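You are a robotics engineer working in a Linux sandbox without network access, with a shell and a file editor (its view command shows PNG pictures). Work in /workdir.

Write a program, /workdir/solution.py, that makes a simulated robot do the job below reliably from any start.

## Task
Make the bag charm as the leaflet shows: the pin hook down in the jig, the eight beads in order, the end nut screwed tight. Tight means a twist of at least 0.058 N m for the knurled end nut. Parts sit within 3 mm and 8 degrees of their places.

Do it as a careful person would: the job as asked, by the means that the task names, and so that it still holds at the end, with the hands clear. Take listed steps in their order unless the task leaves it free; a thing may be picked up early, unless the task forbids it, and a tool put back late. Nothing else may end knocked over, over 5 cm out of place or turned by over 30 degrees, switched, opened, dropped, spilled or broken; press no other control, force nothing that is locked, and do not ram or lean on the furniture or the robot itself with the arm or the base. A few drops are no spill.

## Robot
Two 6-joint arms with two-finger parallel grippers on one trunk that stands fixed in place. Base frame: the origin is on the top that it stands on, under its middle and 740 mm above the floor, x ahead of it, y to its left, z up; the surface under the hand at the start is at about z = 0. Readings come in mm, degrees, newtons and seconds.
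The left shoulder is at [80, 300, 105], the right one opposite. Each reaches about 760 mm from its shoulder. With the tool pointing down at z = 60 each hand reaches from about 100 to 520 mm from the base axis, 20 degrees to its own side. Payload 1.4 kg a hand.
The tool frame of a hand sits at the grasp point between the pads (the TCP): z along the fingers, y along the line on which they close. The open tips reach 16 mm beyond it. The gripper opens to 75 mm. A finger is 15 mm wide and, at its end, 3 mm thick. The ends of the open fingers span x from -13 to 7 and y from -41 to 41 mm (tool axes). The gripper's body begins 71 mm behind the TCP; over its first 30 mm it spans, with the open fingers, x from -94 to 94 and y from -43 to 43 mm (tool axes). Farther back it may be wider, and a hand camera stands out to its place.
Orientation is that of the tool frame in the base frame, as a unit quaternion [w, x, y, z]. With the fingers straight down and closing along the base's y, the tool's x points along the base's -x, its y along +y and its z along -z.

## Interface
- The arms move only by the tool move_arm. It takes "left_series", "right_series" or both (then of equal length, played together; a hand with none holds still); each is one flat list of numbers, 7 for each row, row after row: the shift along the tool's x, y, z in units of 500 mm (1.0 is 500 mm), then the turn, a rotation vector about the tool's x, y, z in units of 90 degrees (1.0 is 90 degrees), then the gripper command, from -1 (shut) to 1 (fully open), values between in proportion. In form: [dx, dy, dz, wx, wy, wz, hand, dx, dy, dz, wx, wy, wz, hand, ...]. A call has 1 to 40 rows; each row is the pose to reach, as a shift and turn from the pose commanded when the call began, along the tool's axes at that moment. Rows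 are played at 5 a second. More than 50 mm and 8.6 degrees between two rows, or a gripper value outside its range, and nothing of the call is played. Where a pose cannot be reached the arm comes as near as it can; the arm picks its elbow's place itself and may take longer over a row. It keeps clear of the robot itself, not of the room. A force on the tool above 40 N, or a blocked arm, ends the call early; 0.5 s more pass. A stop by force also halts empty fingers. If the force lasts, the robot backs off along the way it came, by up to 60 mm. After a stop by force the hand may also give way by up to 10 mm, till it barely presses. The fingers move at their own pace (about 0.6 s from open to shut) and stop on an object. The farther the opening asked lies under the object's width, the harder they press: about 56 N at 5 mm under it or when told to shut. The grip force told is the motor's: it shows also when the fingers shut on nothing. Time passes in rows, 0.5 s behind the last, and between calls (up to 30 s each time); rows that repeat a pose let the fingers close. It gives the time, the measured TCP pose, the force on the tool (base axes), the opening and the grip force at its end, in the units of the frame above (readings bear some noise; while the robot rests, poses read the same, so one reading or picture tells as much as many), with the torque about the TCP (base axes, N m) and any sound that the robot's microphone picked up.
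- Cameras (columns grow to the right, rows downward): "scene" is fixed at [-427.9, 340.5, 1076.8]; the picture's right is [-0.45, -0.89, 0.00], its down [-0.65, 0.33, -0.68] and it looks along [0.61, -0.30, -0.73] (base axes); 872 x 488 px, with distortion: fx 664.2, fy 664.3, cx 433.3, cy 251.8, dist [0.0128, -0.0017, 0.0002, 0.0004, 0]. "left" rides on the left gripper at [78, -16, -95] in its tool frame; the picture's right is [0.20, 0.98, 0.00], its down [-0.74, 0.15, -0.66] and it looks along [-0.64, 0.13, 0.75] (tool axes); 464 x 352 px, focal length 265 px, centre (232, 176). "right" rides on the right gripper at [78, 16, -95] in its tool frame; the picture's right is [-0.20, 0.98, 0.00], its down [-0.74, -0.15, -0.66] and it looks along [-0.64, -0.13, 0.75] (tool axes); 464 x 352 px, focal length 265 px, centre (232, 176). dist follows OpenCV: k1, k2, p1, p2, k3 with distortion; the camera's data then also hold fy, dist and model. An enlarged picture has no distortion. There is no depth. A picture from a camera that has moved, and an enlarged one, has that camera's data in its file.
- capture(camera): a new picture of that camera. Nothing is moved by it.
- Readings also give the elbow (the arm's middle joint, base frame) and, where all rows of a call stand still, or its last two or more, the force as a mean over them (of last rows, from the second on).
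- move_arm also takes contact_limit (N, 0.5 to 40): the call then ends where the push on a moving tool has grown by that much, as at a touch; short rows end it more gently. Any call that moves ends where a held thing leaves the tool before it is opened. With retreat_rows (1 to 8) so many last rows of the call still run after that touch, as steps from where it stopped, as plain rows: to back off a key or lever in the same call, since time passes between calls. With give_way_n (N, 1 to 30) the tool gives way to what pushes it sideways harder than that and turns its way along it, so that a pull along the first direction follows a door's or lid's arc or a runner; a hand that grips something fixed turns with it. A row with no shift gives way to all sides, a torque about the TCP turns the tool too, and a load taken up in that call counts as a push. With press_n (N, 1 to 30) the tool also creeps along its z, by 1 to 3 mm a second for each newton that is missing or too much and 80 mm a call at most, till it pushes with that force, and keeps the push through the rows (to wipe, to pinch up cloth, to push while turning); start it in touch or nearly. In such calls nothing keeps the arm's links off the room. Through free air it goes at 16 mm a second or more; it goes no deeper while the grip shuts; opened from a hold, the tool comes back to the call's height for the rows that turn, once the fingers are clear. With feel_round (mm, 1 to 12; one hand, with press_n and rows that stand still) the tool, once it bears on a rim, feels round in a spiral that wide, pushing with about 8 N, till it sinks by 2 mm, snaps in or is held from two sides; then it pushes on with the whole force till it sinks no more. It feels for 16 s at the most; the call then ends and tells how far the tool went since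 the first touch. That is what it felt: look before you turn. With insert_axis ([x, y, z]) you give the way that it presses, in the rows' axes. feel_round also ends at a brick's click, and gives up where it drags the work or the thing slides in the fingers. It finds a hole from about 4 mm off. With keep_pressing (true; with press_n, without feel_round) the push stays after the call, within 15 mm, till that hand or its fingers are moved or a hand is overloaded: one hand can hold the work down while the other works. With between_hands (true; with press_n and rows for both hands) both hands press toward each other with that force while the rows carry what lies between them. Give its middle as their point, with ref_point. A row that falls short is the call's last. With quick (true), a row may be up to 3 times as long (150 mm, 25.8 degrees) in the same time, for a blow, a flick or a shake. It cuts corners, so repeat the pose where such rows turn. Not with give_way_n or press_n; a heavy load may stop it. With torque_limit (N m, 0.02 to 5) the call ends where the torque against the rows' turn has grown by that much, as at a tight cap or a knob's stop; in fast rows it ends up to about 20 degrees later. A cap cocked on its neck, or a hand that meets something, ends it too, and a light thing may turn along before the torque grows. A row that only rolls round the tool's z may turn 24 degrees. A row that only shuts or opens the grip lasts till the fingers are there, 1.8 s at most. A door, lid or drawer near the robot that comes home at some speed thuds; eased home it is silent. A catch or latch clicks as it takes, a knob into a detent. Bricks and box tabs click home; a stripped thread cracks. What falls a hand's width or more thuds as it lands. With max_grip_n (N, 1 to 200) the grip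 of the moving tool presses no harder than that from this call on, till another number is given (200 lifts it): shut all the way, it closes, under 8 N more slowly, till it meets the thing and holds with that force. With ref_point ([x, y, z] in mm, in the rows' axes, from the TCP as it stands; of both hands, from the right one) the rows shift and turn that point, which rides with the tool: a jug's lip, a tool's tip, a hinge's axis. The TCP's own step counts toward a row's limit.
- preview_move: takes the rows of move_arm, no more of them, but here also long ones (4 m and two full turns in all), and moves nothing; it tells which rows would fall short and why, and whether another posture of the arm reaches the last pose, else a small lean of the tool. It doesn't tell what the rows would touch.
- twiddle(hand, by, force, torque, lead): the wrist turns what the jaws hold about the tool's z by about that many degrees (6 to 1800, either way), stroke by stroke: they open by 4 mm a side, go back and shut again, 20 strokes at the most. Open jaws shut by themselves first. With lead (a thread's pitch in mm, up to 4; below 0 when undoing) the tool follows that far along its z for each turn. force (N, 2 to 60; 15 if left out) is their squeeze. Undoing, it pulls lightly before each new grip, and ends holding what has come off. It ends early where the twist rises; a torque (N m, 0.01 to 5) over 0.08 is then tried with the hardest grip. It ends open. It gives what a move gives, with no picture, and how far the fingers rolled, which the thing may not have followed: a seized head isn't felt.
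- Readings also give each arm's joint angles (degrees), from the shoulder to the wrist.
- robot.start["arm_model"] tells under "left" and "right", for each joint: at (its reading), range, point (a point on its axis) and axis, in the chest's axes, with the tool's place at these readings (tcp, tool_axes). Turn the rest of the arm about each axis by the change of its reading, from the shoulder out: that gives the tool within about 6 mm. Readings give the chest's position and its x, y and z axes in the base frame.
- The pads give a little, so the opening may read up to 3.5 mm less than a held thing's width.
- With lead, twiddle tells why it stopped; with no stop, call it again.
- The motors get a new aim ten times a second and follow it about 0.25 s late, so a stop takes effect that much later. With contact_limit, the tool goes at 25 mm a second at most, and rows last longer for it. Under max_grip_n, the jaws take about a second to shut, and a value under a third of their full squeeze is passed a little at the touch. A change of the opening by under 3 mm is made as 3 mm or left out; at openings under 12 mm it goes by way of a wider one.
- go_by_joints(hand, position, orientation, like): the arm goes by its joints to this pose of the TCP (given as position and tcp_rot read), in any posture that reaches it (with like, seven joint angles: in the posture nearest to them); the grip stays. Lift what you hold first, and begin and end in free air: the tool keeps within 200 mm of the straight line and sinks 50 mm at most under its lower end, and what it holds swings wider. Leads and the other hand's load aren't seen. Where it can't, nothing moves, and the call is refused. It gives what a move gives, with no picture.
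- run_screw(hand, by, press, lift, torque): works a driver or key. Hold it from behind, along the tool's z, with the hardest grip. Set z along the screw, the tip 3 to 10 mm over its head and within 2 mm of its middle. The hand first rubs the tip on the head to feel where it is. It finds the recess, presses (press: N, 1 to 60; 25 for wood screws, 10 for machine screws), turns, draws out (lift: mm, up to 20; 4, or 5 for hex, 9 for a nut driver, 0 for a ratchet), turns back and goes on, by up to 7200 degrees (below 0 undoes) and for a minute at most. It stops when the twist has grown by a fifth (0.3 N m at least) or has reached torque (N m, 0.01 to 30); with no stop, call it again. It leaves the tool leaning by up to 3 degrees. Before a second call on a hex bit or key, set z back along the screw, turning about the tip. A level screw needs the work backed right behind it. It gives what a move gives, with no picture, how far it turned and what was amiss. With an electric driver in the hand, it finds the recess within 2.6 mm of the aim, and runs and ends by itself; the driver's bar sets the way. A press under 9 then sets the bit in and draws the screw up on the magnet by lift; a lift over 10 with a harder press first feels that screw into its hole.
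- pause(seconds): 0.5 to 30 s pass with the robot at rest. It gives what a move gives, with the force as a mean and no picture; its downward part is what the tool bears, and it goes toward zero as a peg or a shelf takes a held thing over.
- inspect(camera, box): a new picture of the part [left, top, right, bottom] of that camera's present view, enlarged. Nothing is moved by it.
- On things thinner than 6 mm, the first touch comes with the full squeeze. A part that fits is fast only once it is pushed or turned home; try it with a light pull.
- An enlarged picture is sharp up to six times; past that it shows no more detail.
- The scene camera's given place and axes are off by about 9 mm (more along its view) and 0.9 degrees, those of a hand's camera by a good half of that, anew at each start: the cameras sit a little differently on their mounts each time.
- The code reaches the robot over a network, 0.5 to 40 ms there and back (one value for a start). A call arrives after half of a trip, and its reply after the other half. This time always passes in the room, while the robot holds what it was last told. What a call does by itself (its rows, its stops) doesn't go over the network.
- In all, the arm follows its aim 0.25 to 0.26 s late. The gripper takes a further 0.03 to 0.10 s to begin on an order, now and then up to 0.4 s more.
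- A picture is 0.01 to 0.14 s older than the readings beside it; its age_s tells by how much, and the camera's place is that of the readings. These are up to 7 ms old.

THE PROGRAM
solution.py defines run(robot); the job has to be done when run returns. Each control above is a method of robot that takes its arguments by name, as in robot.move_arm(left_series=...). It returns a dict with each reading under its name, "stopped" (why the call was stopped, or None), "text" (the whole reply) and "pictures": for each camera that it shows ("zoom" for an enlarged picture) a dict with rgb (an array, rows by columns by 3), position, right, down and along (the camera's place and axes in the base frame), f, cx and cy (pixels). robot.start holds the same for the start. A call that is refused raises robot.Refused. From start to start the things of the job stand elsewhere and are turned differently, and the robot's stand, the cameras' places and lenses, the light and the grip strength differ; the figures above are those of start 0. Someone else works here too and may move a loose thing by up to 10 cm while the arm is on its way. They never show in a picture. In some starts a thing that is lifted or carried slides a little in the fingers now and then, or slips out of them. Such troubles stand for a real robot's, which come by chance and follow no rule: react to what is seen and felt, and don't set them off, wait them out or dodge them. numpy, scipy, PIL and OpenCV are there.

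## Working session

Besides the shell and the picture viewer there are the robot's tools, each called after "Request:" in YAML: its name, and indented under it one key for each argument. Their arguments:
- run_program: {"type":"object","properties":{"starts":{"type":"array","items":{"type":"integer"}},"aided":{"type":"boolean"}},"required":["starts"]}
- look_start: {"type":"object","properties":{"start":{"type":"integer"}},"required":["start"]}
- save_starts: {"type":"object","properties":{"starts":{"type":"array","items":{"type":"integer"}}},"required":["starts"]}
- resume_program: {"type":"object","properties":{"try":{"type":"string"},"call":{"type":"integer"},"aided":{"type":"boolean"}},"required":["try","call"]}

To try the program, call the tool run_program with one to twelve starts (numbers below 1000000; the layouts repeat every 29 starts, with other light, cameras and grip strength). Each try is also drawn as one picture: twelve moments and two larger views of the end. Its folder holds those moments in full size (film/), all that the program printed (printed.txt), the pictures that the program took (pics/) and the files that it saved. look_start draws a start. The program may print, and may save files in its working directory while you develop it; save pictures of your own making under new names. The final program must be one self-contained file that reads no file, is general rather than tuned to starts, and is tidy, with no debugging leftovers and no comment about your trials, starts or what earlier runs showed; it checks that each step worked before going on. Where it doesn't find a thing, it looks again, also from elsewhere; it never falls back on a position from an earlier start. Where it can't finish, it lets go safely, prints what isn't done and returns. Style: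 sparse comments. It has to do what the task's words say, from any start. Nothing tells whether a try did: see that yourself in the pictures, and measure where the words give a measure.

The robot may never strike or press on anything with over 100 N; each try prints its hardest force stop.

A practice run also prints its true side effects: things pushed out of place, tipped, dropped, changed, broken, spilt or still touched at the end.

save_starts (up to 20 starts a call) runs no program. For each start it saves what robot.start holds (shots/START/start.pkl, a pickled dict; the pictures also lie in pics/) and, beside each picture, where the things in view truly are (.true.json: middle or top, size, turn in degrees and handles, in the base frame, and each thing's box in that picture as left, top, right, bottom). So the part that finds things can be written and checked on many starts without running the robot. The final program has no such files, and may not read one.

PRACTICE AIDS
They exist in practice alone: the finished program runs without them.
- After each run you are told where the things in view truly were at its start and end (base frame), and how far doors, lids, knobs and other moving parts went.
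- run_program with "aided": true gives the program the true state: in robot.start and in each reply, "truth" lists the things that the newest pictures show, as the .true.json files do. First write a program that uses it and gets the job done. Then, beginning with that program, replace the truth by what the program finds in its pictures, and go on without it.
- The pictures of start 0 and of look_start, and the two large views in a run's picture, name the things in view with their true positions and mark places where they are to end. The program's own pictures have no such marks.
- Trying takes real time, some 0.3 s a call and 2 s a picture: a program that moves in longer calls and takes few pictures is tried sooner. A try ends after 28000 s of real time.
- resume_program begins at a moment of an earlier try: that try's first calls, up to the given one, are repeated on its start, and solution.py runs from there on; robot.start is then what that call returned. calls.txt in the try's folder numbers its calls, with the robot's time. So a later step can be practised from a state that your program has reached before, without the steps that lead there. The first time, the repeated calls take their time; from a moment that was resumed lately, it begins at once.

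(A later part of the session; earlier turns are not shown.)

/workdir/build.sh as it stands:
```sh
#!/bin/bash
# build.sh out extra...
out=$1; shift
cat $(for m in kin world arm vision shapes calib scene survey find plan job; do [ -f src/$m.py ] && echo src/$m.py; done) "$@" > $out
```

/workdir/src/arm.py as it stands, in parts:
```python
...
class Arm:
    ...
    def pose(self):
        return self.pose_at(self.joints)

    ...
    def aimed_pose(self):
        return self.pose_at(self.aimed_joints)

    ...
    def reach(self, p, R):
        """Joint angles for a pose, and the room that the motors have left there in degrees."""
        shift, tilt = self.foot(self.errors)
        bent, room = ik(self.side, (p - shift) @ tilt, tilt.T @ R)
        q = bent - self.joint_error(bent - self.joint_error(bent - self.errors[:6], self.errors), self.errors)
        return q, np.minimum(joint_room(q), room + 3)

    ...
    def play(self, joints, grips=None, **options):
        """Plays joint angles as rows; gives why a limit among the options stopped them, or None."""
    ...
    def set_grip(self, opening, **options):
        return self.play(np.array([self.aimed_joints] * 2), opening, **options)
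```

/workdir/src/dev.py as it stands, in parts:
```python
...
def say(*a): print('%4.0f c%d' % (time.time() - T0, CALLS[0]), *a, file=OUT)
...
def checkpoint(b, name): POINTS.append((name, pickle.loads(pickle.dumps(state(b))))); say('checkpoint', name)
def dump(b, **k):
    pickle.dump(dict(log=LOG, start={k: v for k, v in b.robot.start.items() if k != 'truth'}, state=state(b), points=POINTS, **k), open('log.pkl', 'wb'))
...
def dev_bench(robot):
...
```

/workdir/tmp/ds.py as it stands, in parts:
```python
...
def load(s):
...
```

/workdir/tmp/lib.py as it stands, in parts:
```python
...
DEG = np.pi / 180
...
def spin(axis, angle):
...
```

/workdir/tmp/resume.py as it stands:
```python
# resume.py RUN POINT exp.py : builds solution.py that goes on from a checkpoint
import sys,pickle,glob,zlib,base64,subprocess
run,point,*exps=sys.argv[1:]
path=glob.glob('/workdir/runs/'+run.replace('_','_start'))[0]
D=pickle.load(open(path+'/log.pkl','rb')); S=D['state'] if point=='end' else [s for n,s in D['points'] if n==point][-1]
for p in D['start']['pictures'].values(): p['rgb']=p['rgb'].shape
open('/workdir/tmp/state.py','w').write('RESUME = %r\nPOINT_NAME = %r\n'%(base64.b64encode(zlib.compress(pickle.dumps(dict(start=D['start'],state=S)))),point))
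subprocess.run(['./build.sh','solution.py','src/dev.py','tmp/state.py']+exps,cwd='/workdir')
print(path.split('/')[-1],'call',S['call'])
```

```bash
cd /workdir; cut -c1-230 runs/019_start27/out.txt | grep -v STRAYED | head -90
```

```text
 163 c667 checkpoint s0
 209 c669    TEXT move_arm stopped in row 19 (left hand): the torque grew by the amount asked; the commanded pose is now the measured one
 209 c669   stroke 0 -> -109 {'torque_limit': 0.05} stopped in row 19 (left hand): the torque grew by the amount asked; the commanded pose is now the measured one
 210 c670 turned 0 nut (array([-0.89,  2.15,  0.89]), np.float64(0.6), array([ 1.3,  0.1, 12.9])) F [2.4, -1.0, 2.7] T [0.04, 0.04, 0.03] open 14.5 11.7
 215 c672   stroke -109 -> -0 {} None
 216 c673  back nut (array([-1.09,  1.89,  1.38]), np.float64(0.65), array([ 0.6, -0.7, 12.7])) F [1.2, -3.4, 2.6] T [0.03, 0.0, 0.02] open 23.5 0.2
 216 c673 checkpoint s1
 227 c675    TEXT move_arm stopped in row 3 (left hand): the torque grew by the amount asked; the commanded pose is now the measured one
 227 c675   stroke -0 -> -12 {'torque_limit': 0.05} stopped in row 3 (left hand): the torque grew by the amount asked; the commanded pose is now the measured one
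 228 c676 turned 1 nut (array([-1.23,  0.15,  0.93]), np.float64(0.54), array([ 1.2, -0.1, 12.3])) F [0.3, 1.8, -0.5] T [-0.05, -0.02, 0.01] open 14.2 12.0
 231 c678   stroke -12 -> -0 {} None
 231 c679  back nut (array([-1.91, -0.16,  0.83]), np.float64(0.68), array([ 1.2, -1.8, 12.8])) F [-0.8, 4.7, -3.8] T [-0.03, -0.03, -0.03] open 24.1 0.0
 231 c679 checkpoint g15_5
 255 c681    TEXT move_arm stopped in row 9 (left hand): the torque grew by the amount asked; the commanded pose is now the measured one
 255 c681   stroke -0 -> -23 {'torque_limit': 0.05} stopped in row 9 (left hand): the torque grew by the amount asked; the commanded pose is now the measured one
 255 c682 grip 15 nut (array([-2.43,  0.2 ,  1.04]), np.float64(0.59), array([ 2.7,  0.3, 11.7])) F [-0.3, 1.8, 0.0] T [-0.07, 0.01, 0.02] open 14.2 11.8
 259 c684   stroke -23 -> -0 {} None
 259 c684 checkpoint g15_8
 289 c686   stroke -0 -> -32 {'torque_limit': 0.08} None
 289 c687 grip 15 nut (array([-3.35,  1.52,  1.1 ]), np.float64(0.64), array([ 3.1,  0.3, 11.4])) F [-1.7, 3.5, -0.4] T [-0.19, -0.02, 0.05] open 14.5 10.5
 293 c689   stroke -32 -> -0 {} None
 293 c689 checkpoint g25_15
 317 c691   stroke -0 -> -32 {'torque_limit': 0.15} None
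 318 c692 grip 25 nut (array([ 1.06, -0.06,  0.84]), np.float64(0.61), array([ 0.2,  0.3, 14.2])) F [-1.2, -2.0, 2.6] T [0.0, 0.03, 0.11] open 13.9 26.4
 322 c694   stroke -32 -> -0 {} None
 322 c694 checkpoint g40_30
 344 c696   stroke -0 -> -32 {'torque_limit': 0.3} None
 344 c697 grip 40 nut (array([-0.41, -0.37,  1.08]), np.float64(0.62), array([ 1.3,  0.1, 12.9])) F [-0.2, -2.7, 1.1] T [-0.07, 0.03, 0.22] open 14.2 30.4
 347 c699   stroke -32 -> -0 {} None
 347 c699 checkpoint g200_45
 367 c701   stroke -0 -> -32 {'torque_limit': 0.45} None
 368 c702 grip 200 nut (array([-1.07,  0.49,  1.2 ]), np.float64(0.61), array([ 2.2,  0.1, 12.8])) F [1.2, -5.7, 2.1] T [-0.03, 0.03, 0.21] open 13.6 55.1
 371 c704   stroke -32 -> -0 {} None
```

```bash
cd /workdir
python - <<'E'
import json,glob
f=sorted(glob.glob('/workdir/shots/27/pics/*true.json'))[0]
d=json.load(open(f)); print(f, str(d)[:700])
E
grep -n "truth" src/*.py | head; tail -5 runs/019_start27/calls.txt | cut -c1-300
```

```text
/workdir/shots/27/pics/000_left.true.json {'time_s': 0.0, 'things': [{'name': 'charm pin', 'centre': [409.0, -98.0, 22.0], 'size': [18.0, 12.0, 174.0], 'yaw': -8.0, 'tilt': 90, 'foot_top_z': [11.0, 32.0]}, {'name': 'gold disc bead', 'centre': [138.0, -37.0, 5.0], 'size': [19.0, 19.0, 9.0], 'yaw': 92.0, 'tilt': 0, 'foot_top_z': [0.0, 9.0]}, {'name': 'teal barrel bead', 'centre': [490.0, 158.0, 10.0], 'size': [18.0, 18.0, 20.0], 'yaw': -73.0, 'tilt': 0, 'foot_top_z': [0.0, 20.0], 'box': [71, 141, 94, 164]}, {'name': 'white round bead', 'centre': [109.0, 106.0, 9.0], 'size': [21.0, 21.0, 18.0], 'yaw': -151.0, 'tilt': 0, 'foot_top_z': [0.0, 18.0]}, {'name': 'large orange bead', 'centre': [484.0, 6.0, 12.0], 'size': [26.0, 26.0, 23.0], '
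src/dev.py:35:                arms={s: (a.aim, a.grip, a.reading and {k: v for k, v in a.reading.items() if k not in ('pictures', 'truth')}) for s, a in b.arms.items()}, call=CALLS[0])
src/dev.py:39:    pickle.dump(dict(log=LOG, start={k: v for k, v in b.robot.start.items() if k != 'truth'}, state=state(b), points=POINTS, **k), open('log.pkl', 'wb'))
src/devlib.py:33:        s.log.append(dict(h=h,tag=tag,pic=p,state={k:v for k,v in s.last.items() if k not in('pictures','text')},truth=r.get('truth'),box=None if uv is None else [u-w,v-hh,u+w,v+hh]))
src/exp2.py:12:    T=robot.start['truth']
src/exp3.py:12:    truth={}
src/exp4.py:9:        nut=[t for t in robot.start['truth'] if 'nut' in t['name']]
700 848.4 s move_arm
701 852.0 s move_arm
702 852.0 s inspect
703 853.2 s move_arm
704 854.6 s move_arm
```

```bash
cd /workdir && cat src/scene.py src/plan.py
```

```text
# --------------------------------------------------------------- the bench

class Part:
    def __init__(self, kind, pose):
        self.kind, (self.p, self.R) = kind, pose
        self.placed = False

    @property
    def pose(self):
        return self.p, self.R

    def spheres(self):
        return np.array([[0, 0, 0, 0.6 * max(self.kind.width, self.kind.height)]])

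    def distance(self, points):
        x, y, z = np.moveaxis((points - self.p) @ self.R, -1, 0)
        half = self.kind.width / 2
        if self.kind.square:
            return to_box(np.stack([x, y, z], -1), 0, 0.0, half)
        d = np.stack([np.hypot(x, y) - half + 2, np.abs(z) - self.kind.height / 2 + 2], -1)
        return norm(np.maximum(d, 0)) + np.minimum(d.max(-1), 0) - 2


class Pin(Part):
    def __init__(self, pose):
        super().__init__(PIN, pose)

    def spheres(self):
        return np.array([(0, 0, z, 9) for z in np.arange(-19, PIN_TIP, 16)])

    def at(self, z):
        return self.p + z * self.R[:, 2]

    def distance(self, points):
        hook = to_box((points - self.p) @ self.R, -12.5 * UP, 0.0, np.array([8.8, 6, 15.5]))
        return np.minimum(hook, to_rod(points, self.p, self.at(PIN_TIP), 1.5))


def to_fixture(points, pose, boxes):
    """Distance to boxes (x, y, half length, half width, height) that stand on the table."""
    local = (points - pose[0]) @ pose[1]
    return np.min([to_box(local, np.array([x, y, 0]), 0.0, np.array(half)) for x, y, *half in boxes], 0)


BOARD_BOXES = [(0, 0, 85, 60, 10)] + [(x, y, 1.5, 1.5, 16) for x in (-55, 0, 55) for y in (-30, 30)]
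CLUTTER_TOP = 85.0
JIG_BOXES = [(0, 0, 40, 25, JIG_TOP), (0, 0, 62, 13, 3), (-51, 0, 5, 5, 6), (51, 0, 5, 5, 6)]
REST_BOXES = [(0, 0, 65, 20, 6), (-50, 0, 5, 20, 25), (50, 0, 5, 20, 25)]


def coarse_spheres(side, q):
    centres, radii = arm_spheres(*chain(side, q), hand_spheres(side, 75))
    keep = (radii > 8) | (np.arange(len(radii)) % 5 == 0)
    return centres[..., keep, :], radii[keep]


def leeway(arm, q, other):
    """How far the arm is from where the robot's own guard, going by the motors' angles, would halt it."""
    centres, radii = coarse_spheres(arm.side, q)
    hand, reach = centres[..., :-10, :], radii[:-10]
    gaps = [to_rod(centres, *post) - radii - 16 for post in POSTS[:2]] + [to_feet(hand) - reach - 16]
    gaps += [to_rod(hand, *post) - reach - 28 for post in POSTS[2:]]
    gaps.append((norm(hand[..., None, :] - centres[..., None, -3:, :]) - radii[-3:]).min(-1) - reach - 10)
    if other:
        others, sizes = coarse_spheres(other.side, other.joints)
        gaps.append((norm(centres[..., None, :] - others) - sizes).min(-1) - radii - 40)
    return np.concatenate(gaps, -1).min(-1)


class Bench:
    """The cameras, the arms and what is known of the things on the table."""

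    def __init__(self, robot):
        self.robot = robot
        self.arms = {side: Arm(robot, side) for side in SIDE}
        self.scene = FixedCamera(robot.start["pictures"]["scene"])
        self.cameras = [self.scene] + list(self.arms.values())
        self.tables = {}
        for camera in self.cameras:
            self.note_table(camera, robot.start["pictures"][camera.side]["rgb"])
        self.leaflet, self.leaflet_doubt = None, 70.0
        self.boards, self.jig, self.rest, self.clutter = [], None, None, None
        self.pin, self.parts, self.views = None, [], []

    def other(self, arm):
        return self.arms["left" if arm.side == "right" else "right"]

    def add(self, part):
        if part.kind is PIN:
            self.pin = part
        else:
            self.parts.append(part)

    def remove(self, part):
        self.pin = None if part is self.pin else self.pin
        self.parts = [other for other in self.parts if other is not part]

    def charm(self):
        """The parts that are in place, from the pin up."""
        return [part for part in [self.pin] + self.parts if part is not None and part.placed]

    def note_table(self, camera, rgb):
        colour = table_colour(rgb)
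        if colour is not None:
            self.tables.setdefault(camera.side, []).append(colour)

    def make_view(self, camera, picture):
        seen = self.tables.get(camera.side) or sum(self.tables.values(), [])
        view = View(camera, picture, np.median(seen, 0))
        view.hands = [(arm, view.joints if arm is camera else arm.joints, arm.opening) for arm in self.arms.values()]
        view.update()
        return view

    def capture(self, camera):
        picture = self.robot.capture(camera=camera.side)["pictures"][camera.side]
        self.note_table(camera, picture["rgb"])
        return self.make_view(camera, picture)

    def zoom(self, camera, uv, factor):
        size = np.array(self.robot.start["pictures"][camera.side]["rgb"].shape[1::-1])
        half = size / (2 * np.clip(factor, 1, 6))
        uv = np.clip(uv, half, size - half)
        box = np.r_[uv - half, uv + half].round(2).tolist()
        return self.make_view(camera, self.robot.inspect(camera=camera.side, box=box)["pictures"]["zoom"])

    def close_up(self, camera, place, radius):
        """An enlarged picture of what lies within radius of a place."""
        picture = self.robot.start["pictures"][camera.side]
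        eye, axes = camera.camera_pose(camera.joints)
        v = (place - eye) @ axes
        uv = v[:2] / v[2] * picture["f"] + [picture["cx"], picture["cy"]]
        return self.zoom(camera, uv, len(picture["rgb"]) / 2 / (radius * picture["f"] * norm(v) / v[2] ** 2))

    def hidden(self, view):
        """The pixels in which the robot or the leaflet may show."""
        mask = paint_hull(view, leaflet_points(*self.leaflet, self.leaflet_doubt / 2))
        for arm, q, opening in view.hands:
            mask |= paint_spheres(view, *arm.spheres(q, opening))
        for a, b, radius in POSTS:
            mask |= paint_spheres(view, np.linspace(a, b, int(norm(b - a) / 25) + 2), np.full(99, radius))
        if view.camera is self.scene:
            dark = cv2.blur(view.rgb[..., 0], (5, 5)) < 0.6 * np.exp(view.table[0])
            size = int(view.f / 35)
            mask |= cv2.dilate(cv2.erode(dark.astype(np.uint8), np.ones((size, size))), np.ones((2 * size,) * 2)) > 0
        return mask

    def fixtures(self):
        found = [(board, BOARD_BOXES) for board in self.boards] + [(self.jig, JIG_BOXES), (self.rest, REST_BOXES)]
        return [(pose, boxes) for pose, boxes in found if pose is not None]

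    def ground(self, p):
        """The level of what lies under a point."""
        under = [boxes[0][4] for pose, boxes in self.fixtures() if to_fixture(p * [1, 1, 0], pose, boxes[:1]) < 0]
        return max(under, default=0.0)

    def distance(self, points, without=()):
        """From points to the nearest thing that is not an arm."""
        foot, yaw = self.leaflet
        slide = spin(2, yaw) @ X * self.leaflet_doubt
        d = [to_leaflet(points, foot + s * slide, yaw) - self.leaflet_doubt / 4 for s in (-1, 1)]
        d = np.min(d + [to_feet(points), points[..., 2] - (CLUTTER_TOP if self.clutter is None else 0)], 0)
        low = points[..., 2] < 90
        for pose, boxes in self.fixtures():
            if not any(pose is thing for thing in without):
                near = low & (norm(points - pose[0]) < 190)
                d[near] = np.minimum(d[near], to_fixture(points[near], pose, boxes))
        if self.clutter is not None and not any(self.clutter is thing for thing in without):
            d = np.minimum(d, np.hypot(Mosaic.at(self.clutter, points), np.maximum(points[..., 2] - CLUTTER_TOP, 0)))
        for thing in self.parts + [self.pin]:
            if thing is not None and not any(thing is other for other in without):
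                near = norm(points - thing.p) < (260 if thing is self.pin else 90)
                d[near] = np.minimum(d[near], thing.distance(points[near]))
        return d

    def clearance(self, arm, q, opening=None, without=()):
        """The least gap between the arm and anything else: as it is, or empty at the given opening."""
        if opening is None:
            hand = np.r_[hand_spheres(arm.side, max(arm.opening, arm.grip)), arm.load]
        else:
            hand = hand_spheres(arm.side, opening)
        centres, radii = arm_spheres(*arm.links(q), hand)
        room = (self.distance(centres[..., :-3, :], without) - 1.15 * radii[:-3]).min(-1)
        other = None if any(self.other(arm) is thing for thing in without) else self.other(arm)
        if other:
            bulky = (radii > 8) | (np.arange(len(radii)) % 5 == 0)
            room = np.minimum(room, (self.to_arm(other, centres[..., bulky, :]) - radii[bulky]).min(-1) - 15)
        for refused in arm.refused:
            room = np.minimum(room, 8 * (np.abs(q - refused).max(-1) / DEG - 4))
        return np.minimum(room, 4 * leeway(arm, q, other))

    def to_arm(self, arm, points, q=None):
        centres, radii = arm.spheres(arm.joints if q is None else q, arm.opening)
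        bulky = (radii > 5) | (np.arange(len(radii)) % 5 == 0)
        return (norm(points[..., None, :] - centres[bulky]) - radii[bulky]).min(-1)

    def sight(self, eyes, target, arms, without=(), skip=5.0):
        """How clear the lines from eyes to the target are: the least gap beside them, per distance from it."""
        steps = skip + np.array([0, 3, 7, 12, 20, 30, 45, 60, 80, 100, 125, 150, 180, 220, 270, 330, 400, 480])
        steps = np.minimum(steps, norm(eyes - target)[..., None] - 40)
        points = target + unit(eyes - target)[..., None, :] * steps[..., None]
        gaps = np.min([self.distance(points, without)] + [self.to_arm(arm, points) for arm in arms], 0)
        return (gaps / np.minimum(steps, 60)).min(-1)

    def make_room(self, arm, q, margin):
        """Parks the other arm if it is in the way of these joint angles, or of any in a row of them."""
        if (self.clearance(arm, q) < np.minimum(self.clearance(arm, q, without=[self.other(arm)]), margin)).any():
            self.park(self.other(arm), q)

    def travel(self, arm, q, margin=22.0, **options):
        """Takes the arm to these joint angles; the other arm gives way if it has to."""
        self.make_room(arm, q, margin)
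        try:
            path = find_path(arm.joints, q, lambda qs: self.clearance(arm, qs), margin)
        except Trouble:
            self.park(self.other(arm), q)
            path = find_path(arm.joints, q, lambda qs: self.clearance(arm, qs), margin / 2)
        arm.follow(path[1:], **options)

    def polar_pose(self, arm, inward, radius, height, swing, tilt):
        """Joints for a pose given about the shoulder (degrees), drawn in until it is clear; or None."""
        direction = -SIDE[arm.side] * inward * DEG
        radii = np.arange(radius, 130, -20.0)
        points = shoulder(arm.side) * [1, 1, 0] + radii[:, None] * (spin(2, direction) @ X) + height * UP
        q, room = arm.reach(points, orient(direction - SIDE[arm.side] * swing * DEG, tilt * DEG))
        good = np.flatnonzero((room > 4) & (self.clearance(arm, q) > 18))
        return q[good[0]] if len(good) else None

    def park(self, arm, others_goal=None):
        """Folds the arm beside its foot, clear of where the other arm is to go."""
        other = self.other(arm)
        for inward in (-60, -80, -30, 0, 30, 60, -110, 90):
            q = self.polar_pose(arm, inward, 190, 190, 0, 15)
            if q is None:
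                continue
            centres, radii = arm.spheres(q, arm.opening)
            goals = np.reshape([] if others_goal is None else others_goal, (-1, 6))
            if all((self.to_arm(other, centres, goal) - radii).min() > 65 for goal in goals):
                return arm.follow(find_path(arm.joints, q, lambda qs: self.clearance(arm, qs), 22)[1:])

    def look(self, arm, target, merit, ranges=(190, 240, 300, 370), without=(), skip=5.0):
        """Points the arm's camera at the target from the clear place whose direction has most merit."""
        heading, tilt, far = grid(np.arange(0, 360, 10) * DEG, np.arange(-20, 75, 10) * DEG, ranges)
        R = orient(heading, tilt)
        place, axes = arm.camera_in_tool()
        way = R @ unit(axes @ [0, -0.15, 1])
        eye = target - far[:, None] * way
        q, room = arm.reach(eye - R @ place, R)
        keep = (room > 6) & ((eye - R @ place)[:, 2] > 60)
        keep[keep] = self.clearance(arm, q[keep], 75) > 22
        if not keep.any():
            raise Trouble("no place to look from")
        q, eye, far, way = q[keep], eye[keep], far[keep], way[keep]
        clear = np.minimum(self.sight(eye, target, [self.other(arm)], without, skip), 0.15)
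        score = merit(-way) + 8 * clear - far / 700 - 0.15 * np.abs(q - arm.joints).max(1)
        best = q[score.argmax()]
        if np.abs(best - arm.joints).max() > 4 * DEG or arm.grip < 70:
            self.travel(arm, best, grip=75)


# ---------------------------------------------------------------- planning

LIFT, RETREAT = 50.0, 40.0


class Grasp:
    """How an arm holds a part: the part's place and axes in the tool's axes."""

    def __init__(self, arm, part, p, R, width, opening):
        self.arm, self.part, self.p, self.R = arm, part, p, R
        self.width, self.opening = width, opening

    def tool(self, p, R):
        """The tool's pose that gives the part this pose."""
        R = R @ self.R.T
        return p - R @ self.p, R

    def held(self):
        p, R = self.arm.pose
        return p + R @ self.p, R @ self.R

    def note(self, p, R):
        """Takes this as the part's present pose."""
        place, axes = self.arm.pose
        self.p, self.R = (p - place) @ axes, axes.T @ R
        spheres = self.part.spheres()
        self.arm.load = np.c_[self.p + spheres[:, :3] @ self.R.T, spheres[:, 3]]

    def bring(self, p, R, **options):
        return self.arm.go(*self.tool(p, R), **options)


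def ways_to_take(part, by_ends):
    """Tool axes in the part's axes, the point on its axis to grip and the width there."""
    kind, tilts = part.kind, np.arange(-180, 180, 5) * DEG
    if kind is PIN:
        around, tilt, station = grid(np.arange(0, 360, 10) * DEG, tilts, [36.0, 50, 65, 80, 95])
        return orient(around, tilt), station, np.full(len(tilt), kind.width)
    around, tilt = grid(np.arange(0, 360, 90 if kind.square else 10) * DEG, tilts)
    axes, widths = orient(around, tilt), np.full(len(tilt), kind.width)
    if by_ends:
        axes = np.concatenate([axes] + [spin(0, s * np.pi / 2) @ orient(0.0, tilts) for s in (-1, 1)])
        widths = np.r_[widths, np.full(2 * len(tilts), kind.height)]
    return axes, np.zeros(len(axes)), widths


def grasps(bench, arm, part, by_ends, without):
    """The ways in which the arm can take the part where it lies, with their merits."""
    axes, station, width = ways_to_take(part, by_ends)
    way, depth = grid(np.flatnonzero((part.R @ axes)[:, 2, 2] < -0.67), [9.0, 11, 12.5, 14, 14.8])
    R = part.R @ axes[way]
    point = np.c_[np.interp(depth, [9, 15], [-1.5, 1.5]), 0 * depth, depth]
    hold = point - station[way, None] * axes[way, 2]
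    p = part.p - np.einsum("nij,nj->ni", R, hold)
    q, room = arm.reach(np.array([p, p - 15 * R[..., 2], p - LIFT * R[..., 2], p + 15 * UP, p + LIFT * UP]), R)
    room, gap, play = room.min(0), np.zeros(len(p)), np.zeros(len(p))
    without = [part, bench.other(arm), *without]
    deepest = np.full(len(axes), np.inf)
    for size, deep in itertools.product(np.unique(width), np.unique(depth)):
        test = np.flatnonzero((room > 4) & (width[way] == size) & (depth == deep) & (deepest[way] > deep - 2.2))
        for slack in (5.0, 9.0, 16.0):
            found = bench.clearance(arm, q[0, test], size + slack + 3, without)
            test, found = test[found > 1], found[found > 1]
            clear = bench.clearance(arm, q[1:, test], size + slack + 3, without).min(0) > 2
            test = test[clear]
            gap[test], play[test] = found[clear], slack
        deepest[way[test]] = np.minimum(deepest[way[test]], deep)
    merit = (0.2 * np.minimum(gap, 4) + 0.08 * play + 0.03 * np.minimum(room, 25) - 0.25 * np.maximum(depth - 10, 0)
             - 0.01 * station[way] - 2 * np.abs(R[:, 2, 1]))
    return [(merit[i], Grasp(arm, part, hold[i], axes[way[i]].T, width[way[i]], width[way[i]] + play[i]))
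            for i in np.flatnonzero(play > 0)]


def placing(bench, grasp, axes, places, need, merit=0.0):
    """The best of these axes for taking the part down through the places, the first `need` at least.

    Gives its merit, the axes, the first place and the last clear one; or None.
    """
    arm = grasp.arm
    places = np.broadcast_to(places, (len(axes),) + np.shape(places)[-2:])
    p, R = grasp.tool(places, axes[:, None])
    q, room = arm.reach(p, R)
    room = np.minimum.accumulate(np.minimum(room, arm.reach(p[:, -1:] - RETREAT * R[..., 2], R)[1] + 3), 1)
    merit = merit + 0.03 * np.minimum(room[:, need - 1], 25)
    rows = np.flatnonzero((room[:, need - 1] > 5) & (merit > -5))
    rows = rows[np.argsort(-merit[rows])[:24]]
    gap = np.minimum.accumulate(bench.clearance(arm, q[rows], grasp.width + 10, [grasp.part, bench.other(arm)]), 1)
    count = np.sum((gap > 1.5) & (room[rows] > 5), 1)
    options = [(merit[i] + 0.005 * norm(places[i, n - 1] - places[i, 0]) + 0.1 * min(clear, 5),
                axes[i], places[i, 0], places[i, n - 1]) for i, n, clear in zip(rows, count, gap[:, need - 1]) if n >= need]
    return max(options, key=lambda option: option[0], default=None)


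def plan(bench, part, goal, by_ends=False, without=()):
    """The best grasp from which goal(grasp) finds a placing, or None."""
    best = {}
    for arm in bench.arms.values():
        for merit, grasp in grasps(bench, arm, part, by_ends, without):
            pose = np.r_[grasp.R[:, 2], grasp.R[:, 0] if part.kind is PIN else [], grasp.p @ grasp.R[:, 2] // 15]
            key = arm, tuple(np.round(pose if part.kind is PIN else pose[:3], 2))
            if key not in best or merit > best[key][0]:
                best[key] = merit, grasp
    options = [(merit + found[0], grasp) for merit, grasp in best.values() for found in [goal(grasp)] if found]
    return max(options, key=lambda option: option[0], default=(0, None))[1]


def into_jig(bench):
    centre, R = bench.jig
    places = centre + (JIG_TOP + np.array([[50], [35], [15], [0]])) * UP
    return lambda grasp: placing(bench, grasp, R @ spin(2, [0, np.pi]), places, 4)


def onto_pin(bench, kind, seat):
    """The goal of a bead or the nut whose middle is to come to this height on the pin."""
    yaws = np.arange(0, 360, 90 if kind.square else 10) * DEG
    axes = bench.jig[1] @ spin(2, yaws)
    if kind.name != "nut":
        axes = np.r_[axes, axes @ spin(0, np.pi)]
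    heights = np.arange(seat, PIN_TIP + kind.height / 2 + 32, 6.0)[::-1]
    need = np.sum(heights > PIN_TIP - kind.height / 2 - 10)
    places = bench.pin.p + heights[:, None] * bench.pin.R[:, 2]

    def goal(grasp):
        slant = np.abs(grasp.R[0, 2] * np.sign(grasp.R[2, 2]) - 0.45)
        return placing(bench, grasp, axes, places, need, -1.5 * slant)
    return goal


def free_spot(bench, arm, part):
    inward, radius = grid(np.arange(-40, 100, 5) * DEG, np.arange(220, 400, 20.0))
    spots = shoulder(arm.side) * [1, 1, 0] + radius[:, None] * (spin(2, -SIDE[arm.side] * inward) @ X)
    radii = np.arange(0, 130 if part.kind is PIN else 80, 12)
    heights = bench.distance(spots[:, None, None] + np.array([ring(r, 24, 24) for r in radii]), [part]).min(2)
    return spots[np.argmax(np.cumprod(heights > 22, 1).sum(1) - norm(spots - bench.jig[0]) / 200)]


def onto_table(bench, part):
    """The goal of a part that is put down in a free place, upright or pointing away from the arm."""
    spots = {arm: free_spot(bench, arm, part) for arm in bench.arms.values()}
    heading, tilt = grid(np.arange(0, 360, 15) * DEG, np.arange(-30, 36, 5) * DEG)
    kind, is_pin = part.kind, part.kind is PIN

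    def goal(grasp):
        axes = orient(heading, tilt) @ grasp.R
        axis = axes[..., 2]
        slant = np.arccos(np.clip(axis[:, 2], -1, 1)) / DEG
        outward = unit(axis[:, :2]) @ unit(spots[grasp.arm] - shoulder(grasp.arm.side))[:2]
        if kind.name not in ("nut", "pin"):
            slant, outward = np.minimum(slant, 180 - slant), np.abs(outward)
        merit = np.select([slant < 16, np.abs(slant - 90) < (3 if is_pin else 31), slant > 170],
                          [4 - slant / 10, 2 * outward - np.abs(slant - 90) / 20, -3.0], -9.0)
        low = np.full(len(axes), 7.5) if is_pin else -(axes[:, 2] @ kind.shape.points.T).min(1)
        places = spots[grasp.arm] - 60 * is_pin * axis[:, None] + (low[:, None] + [LIFT, 20, 1.5])[..., None] * UP
        return placing(bench, grasp, axes, places, 3, merit)
    return goal
```

```bash
cd /workdir && cat > src/exp12.py <<'E'
def truth(b,tag,arm):
    r=b.robot.inspect(camera='right',box=[116,60,348,236]); T=r.get('truth') or []
    o=[]
    for n in ('nut','charm pin','purple'):
        t=[t for t in T if n in t['name']]
        o.append('%s %s y%s t%s'%(n[:3],t[0]['centre'],t[0]['yaw'],t[0]['tilt']) if t else '-')
    r=arm.reading; s=arm.side
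    say(tag,' | '.join(o),'F',r[s+'_force'],'T',r[s+'_torque'],arm.opening,r[s+'_finger_force'])
def run(robot):
    b=dev_bench(robot)
    try:
        arm=b.arms['left']; gp=np.array([-.3,-.4,13.]); span=120*DEG
        home=arm.aimed_pose; c=home[0]+home[1]@gp
        def at(a):
            S=spin(2,a); return arm.reach(c+S@(home[0]-c),S@home[1])[0]
        def now(): 
            M=arm.pose[1]@home[1].T; return np.arctan2(M[1,0],M[0,0])
        def aimed(): 
            M=arm.aimed_pose[1]@home[1].T; return np.arctan2(M[1,0],M[0,0])
        def stroke(to,rate=8.3,**k):
            a=aimed(); n=int(abs(to-a)/(rate*DEG))+1
            why=arm.play(at(np.linspace(a,to,n+1)[1:]),None,**k); return why
        truth(b,'begin',arm)
        arm.set_grip(0,max_grip_n=15); stroke(-80*DEG); truth(b,'15N %.0f'%(now()/DEG),arm)
        for grip,end in ((8,60),(15,40),(25,40),(40,40),(200,60),(200,100)):
            arm.set_grip(24); stroke(0); checkpoint(b,'g%d_%d'%(grip,end)); truth(b,'open',arm)
            arm.set_grip(0,max_grip_n=grip); truth(b,'shut',arm)
            for a in range(10,end+1,10):
                stroke(-a*DEG,5.1); truth(b,'%dN %.0f'%(grip,now()/DEG),arm)
        arm.set_grip(24); truth(b,'open',arm)
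    except Exception as e: say(traceback.format_exc())
    dump(b)
E
python tmp/resume.py 018_27 s7 src/exp12.py
```

```text
018_start27 call 667
```

Request:
resume_program:
  try: "018_start27"
  call: 667
  aided: true

```text
start 27: the program ran to its end; ended at 863 s after 104 calls; force stops 0; side effects: none; picture: runs/020_start27/film.png
truly, at the start (base frame, mm): charm pin middle [409.0, -98.0, 22.0], turned -8.0 degrees; gold disc bead middle [138.0, -37.0, 5.0], turned 92.0 degrees; teal barrel bead middle [490.0, 158.0, 10.0], turned -73.0 degrees; white round bead middle [109.0, 106.0, 9.0], turned -151.0 degrees; large orange bead middle [484.0, 6.0, 12.0], turned -174.0 degrees; white round bead middle [194.0, -55.0, 9.0], turned 120.0 degrees; purple cube bead middle [355.0, 15.0, 9.0], turned -107.0 degrees; teal barrel bead middle [420.0, 41.0, 10.0], turned -1.0 degrees; gold disc bead middle [198.0, -197.0, 5.0], turned 96.0 degrees; knurled end nut middle [353.0, -38.0, 8.0], turned -115.0 degrees; green cube bead middle [335.0, 245.0, 19.0], turned -90.0 degrees; pink round bead middle [335.0, -190.0, 19.0], turned -90.0 degrees; bead board middle [305.0, 190.0, 8.0], turned -90.0 degrees; bead board middle [305.0, -190.0, 8.0], turned -90.0 degrees; black barrel bead middle [275.0, 190.0, 20.0], turned -90.0 degrees; pin rest middle [409.0, -101.0, 13.0], turned -98.0 degrees
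truly, at the end (base frame, mm): gold disc bead middle [280.0, 1.0, 42.0], turned -167.0 degrees; teal barrel bead middle [280.0, 1.0, 56.0], turned -47.0 degrees; white round bead middle [279.0, 3.0, 116.0], turned 164.0 degrees; large orange bead middle [280.0, 2.0, 95.0], turned 162.0 degrees; white round bead middle [280.0, 2.0, 75.0], turned 61.0 degrees; purple cube bead middle [280.0, 3.0, 133.0], turned -98.0 degrees; teal barrel bead middle [279.0, 3.0, 152.0], turned -84.0 degrees; gold disc bead middle [280.0, 4.0, 166.0], turned 58.0 degrees; knurled end nut middle [280.0, 3.0, 178.0], turned -82.0 degrees; pin rest middle [409.0, -101.0, 13.0], turned -98.0 degrees; black barrel bead middle [275.0, 190.0, 20.0], turned -90.0 degrees; pink round bead middle [335.0, -190.0, 19.0], turned -90.0 degrees; bead board middle [305.0, -190.0, 8.0], turned -90.0 degrees; bead board middle [305.0, 190.0, 8.0], turned -90.0 degrees; green cube bead middle [335.0, 245.0, 19.0], turned -90.0 degrees; leaflet middle [662.0, 64.0, 133.0], turned -94.0 degrees
```

```bash
cd /workdir; ls runs | tail -2; cut -c1-230 runs/020_start27/out.txt | grep -v STRAYED | sed 's/\.0\([],]\)/\1/g' | head -90
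```

```text
019_start27
020_start27
   1 c668 begin nut [280, 1, 178] y134.0 t0 | - | pur [280, 1, 133] y-96.0 t0 F [0.3, 0.4, -0.2] T [0.04, 0, -0.04] 24.1 0.1
  19 c671 15N -80 nut [279, 2, 178] y53.0 t1 | - | pur [280, 1, 133] y-97.0 t1 F [-3, 3.8, 0.4] T [-0.01, 0.05, 0.12] 14.5 11.9
  23 c673 checkpoint g8_60
  24 c674 open nut [280, 1, 178] y53.0 t0 | - | pur [280, 1, 133] y-96.0 t0 F [-1.5, 5.6, -3.3] T [-0.01, 0.04, -0.06] 23.5 0.0
  28 c676 shut nut [280, 2, 178] y53.0 t0 | - | pur [280, 1, 133] y-96.0 t0 F [1, -0.3, -0.4] T [0.07, -0.02, -0.03] 14.8 7.0
  34 c678 8N -10 nut [279, -1, 178] y52.0 t1 | - | pur [279, 0, 133] y-97.0 t1 F [0, -3.1, 1.4] T [-0.04, -0.01, 0.09] 14.5 6.0
  40 c680 8N -20 nut [279, -1, 178] y45.0 t1 | - | pur [279, 0, 133] y-97.0 t1 F [1.9, -5.4, 3.6] T [0.04, -0.04, 0.07] 14.5 5.3
  44 c682 8N -30 nut [278, 0, 178] y37.0 t1 | - | pur [279, 0, 133] y-97.0 t1 F [1.2, -4.9, 1.7] T [-0.01, 0.01, 0.08] 14.5 5.4
  50 c684 8N -40 nut [279, 1, 178] y33.0 t1 | - | pur [279, 1, 133] y-98.0 t1 F [-3.2, 3.3, 0] T [-0.09, -0.04, 0.08] 14.5 5.3
  55 c686 8N -49 nut [278, 2, 178] y29.0 t1 | - | pur [279, 1, 133] y-98.0 t1 F [0.2, -2.9, 1.3] T [-0.02, 0.03, 0.03] 14.5 5.2
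  59 c688 8N -60 nut [278, 3, 178] y24.0 t1 | - | pur [279, 2, 133] y-98.0 t1 F [-2.7, 3.3, 0] T [-0.11, -0.02, 0.13] 14.5 6.1
  63 c690 checkpoint g15_40
  63 c691 open nut [280, 2, 178] y24.0 t0 | - | pur [280, 1, 133] y-97.0 t0 F [-0.3, 3.5, -2.1] T [-0.04, -0.04, -0.05] 23.5 0.0
  67 c693 shut nut [280, 2, 178] y25.0 t1 | - | pur [280, 2, 133] y-97.0 t1 F [0.8, 0.3, -0.5] T [0, 0.01, -0.02] 14.2 13.1
  72 c695 15N -9 nut [279, 0, 178] y17.0 t0 | - | pur [280, 0, 133] y-98.0 t0 F [1.2, -4.2, 2.4] T [0, -0.04, 0.06] 14.2 12.6
  77 c697 15N -19 nut [279, 0, 178] y10.0 t0 | - | pur [280, 0, 133] y-98.0 t0 F [0.2, -4.2, 2] T [-0.06, 0.04, 0.07] 14.2 12.4
  82 c699 15N -29 nut [278, 0, 178] y4.0 t1 | - | pur [279, 0, 133] y-98.0 t1 F [0.6, -1.9, 0.1] T [-0.02, -0.01, 0.15] 14.2 12.9
  87 c701 15N -39 nut [279, 0, 178] y-4.0 t0 | - | pur [279, 1, 133] y-98.0 t0 F [1.1, -2.1, 1.7] T [-0.01, 0.02, 0.1] 14.2 13.0
  91 c703 checkpoint g25_40
  91 c704 open nut [280, 0, 178] y-3.0 t0 | - | pur [280, 1, 133] y-97.0 t0 F [-0.5, 5.9, -2.9] T [-0.06, 0.01, -0.06] 24.1 0.1
  96 c706 shut nut [280, 0, 178] y-3.0 t0 | - | pur [280, 1, 133] y-97.0 t0 F [0.6, -1.5, 2.5] T [0, 0.04, -0.04] 14.2 21.5
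 101 c708 25N -9 nut [280, 0, 178] y-12.0 t0 | - | pur [280, 0, 133] y-99.0 t0 F [1.1, -2.9, 1.6] T [-0.02, -0.04, 0.14] 14.2 20.7
 108 c710 25N -19 nut [280, 0, 178] y-22.0 t0 | - | pur [280, 0, 133] y-99.0 t0 F [1.4, -5.5, 3.1] T [-0.01, -0.02, 0.18] 14.2 21.1
 114 c712 25N -29 nut [280, 0, 178] y-31.0 t0 | - | pur [280, 0, 133] y-99.0 t0 F [0.4, -3, 0.8] T [-0.08, 0.02, 0.2] 14.2 21.4
 121 c714 25N -39 nut [279, 0, 178] y-36.0 t0 | - | pur [280, 1, 133] y-99.0 t0 F [-0.5, -1.5, 0.2] T [-0.07, 0, 0.14] 14.5 21.9
 125 c716 checkpoint g40_40
 125 c717 open nut [280, 0, 178] y-34.0 t0 | - | pur [280, 1, 133] y-97.0 t0 F [-0.4, 4.1, -2.9] T [-0.01, 0, -0.02] 24.4 0.1
 133 c719 shut nut [280, 0, 178] y-33.0 t0 | - | pur [280, 1, 133] y-97.0 t0 F [0.5, -2.4, 2.3] T [-0.02, 0.05, -0.04] 14.2 33.4
 139 c721 40N -9 nut [281, -1, 178] y-36.0 t1 | - | pur [281, -1, 133] y-99.0 t1 F [2.2, -5.4, 2.4] T [-0.04, -0.05, 0.17] 14.2 33.1
 145 c723 40N -19 nut [281, -2, 178] y-38.0 t1 | - | pur [281, -1, 133] y-100.0 t1 F [0.2, -3.7, 2.4] T [-0.06, 0.01, 0.2] 13.9 31.5
 152 c725 40N -29 nut [280, -1, 178] y-41.0 t1 | - | pur [280, 0, 133] y-99.0 t1 F [-2, 3, -0.2] T [-0.09, -0.06, 0.22] 13.9 32.3
 160 c727 40N -39 nut [279, 0, 178] y-43.0 t0 | - | pur [280, 0, 133] y-100.0 t0 F [1, -4.8, 2.7] T [-0.03, 0.09, 0.24] 13.9 32.2
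 163 c729 checkpoint g200_60
 164 c730 open nut [280, 0, 178] y-41.0 t0 | - | pur [280, 1, 133] y-98.0 t0 F [-1, 4.7, -2.7] T [-0.04, 0, -0.02] 24.1 0.1
 169 c732 shut nut [280, 0, 178] y-41.0 t0 | - | pur [280, 0, 134] y-98.0 t0 F [0.9, 0.1, 0.3] T [0.01, -0.05, -0.02] 14.2 55.2
 175 c734 200N -9 nut [281, -2, 178] y-49.0 t1 | - | pur [281, -1, 133] y-100.0 t1 F [-0.5, -4.1, 3.1] T [-0.03, 0, 0.26] 13.9 54.5
 181 c736 200N -19 nut [279, -2, 178] y-52.0 t1 | - | pur [280, -1, 133] y-99.0 t1 F [-0.3, -2.5, 1.7] T [-0.08, -0.02, 0.15] 13.9 54.5
 189 c738 200N -29 nut [279, -1, 178] y-52.0 t1 | - | pur [280, 0, 133] y-100.0 t1 F [-1.6, 4.1, -6.2] T [-0.17, 0.01, 0.1] 13.6 54.8
 197 c740 200N -39 nut [279, 0, 178] y-55.0 t0 | - | pur [279, 1, 133] y-100.0 t0 F [2.3, -5.2, 1.7] T [-0.04, 0.11, 0.23] 13.6 55.3
 203 c742 200N -48 nut [279, 1, 178] y-61.0 t0 | - | pur [280, 1, 133] y-100.0 t0 F [-1.3, 3.3, 0.7] T [-0.17, -0.03, 0.28] 13.6 54.7
 211 c744 200N -58 nut [279, 1, 178] y-68.0 t1 | - | pur [279, 1, 133] y-100.0 t1 F [1.9, -4.4, 1.7] T [-0.08, 0.13, 0.26] 13.6 54.7
 215 c746 checkpoint g200_100
 216 c747 open nut [280, 1, 178] y-65.0 t0 | - | pur [280, 1, 133] y-98.0 t0 F [-1.1, 5.9, -4] T [-0.05, 0.02, -0.06] 23.8 0.0
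 220 c749 shut nut [280, 1, 178] y-65.0 t0 | - | pur [280, 1, 133] y-98.0 t0 F [-0.3, 0.6, -0.4] T [-0.01, 0.01, -0.01] 13.6 55.9
 225 c751 200N -9 nut [280, -1, 178] y-68.0 t0 | - | pur [280, 0, 133] y-100.0 t0 F [0.4, -4.4, 2.1] T [0, -0.03, 0.24] 13.6 54.9
 232 c753 200N -18 nut [280, -1, 178] y-71.0 t0 | - | pur [280, 0, 133] y-101.0 t0 F [2.4, -4.7, 2.5] T [-0.04, 0.04, 0.24] 13.6 54.7
 240 c755 200N -28 nut [279, -1, 178] y-80.0 t1 | - | pur [280, 0, 133] y-101.0 t0 F [1.4, -5.5, 1.8] T [-0.06, -0.05, 0.37] 13.6 55.4
 246 c757 200N -38 nut [280, -1, 178] y-84.0 t0 | - | pur [280, 0, 133] y-101.0 t0 F [0.5, -4.7, 2.8] T [-0.01, 0.05, 0.34] 13.9 55.4
 253 c759 200N -49 nut [279, -1, 178] y-83.0 t0 | - | pur [280, 0, 133] y-100.0 t0 F [-0.3, -2, 0.7] T [-0.06, 0.04, 0.18] 13.9 55.1
 259 c761 200N -59 nut [279, 0, 178] y-84.0 t1 | - | pur [279, 1, 133] y-100.0 t1 F [1.3, -1.6, 2.4] T [-0.03, 0.13, 0.22] 13.6 54.6
 265 c763 200N -68 nut [279, 1, 178] y-84.0 t1 | - | pur [279, 1, 133] y-100.0 t1 F [-2, 1, 0] T [-0.16, 0.01, 0.26] 13.6 55.5
 272 c765 200N -78 nut [279, 3, 178] y-85.0 t1 | - | pur [280, 2, 133] y-101.0 t1 F [-4.5, 2.7, -0.3] T [-0.1, 0.07, 0.39] 13.6 54.6
 278 c767 200N -88 nut [279, 3, 178] y-85.0 t1 | - | pur [279, 3, 133] y-101.0 t1 F [-2, 1.7, 0.3] T [-0.02, 0.09, 0.28] 13.9 54.8
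 283 c769 200N -99 nut [279, 4, 178] y-84.0 t1 | - | pur [279, 3, 133] y-100.0 t1 F [-2.8, 1.4, -0.7] T [-0.05, 0.08, 0.17] 13.9 55.7
 286 c771 open nut [280, 3, 178] y-82.0 t1 | - | pur [280, 3, 133] y-98.0 t1 F [-3.1, 2.4, -2.8] T [-0.06, -0.03, -0.02] 23.8 0.0
```

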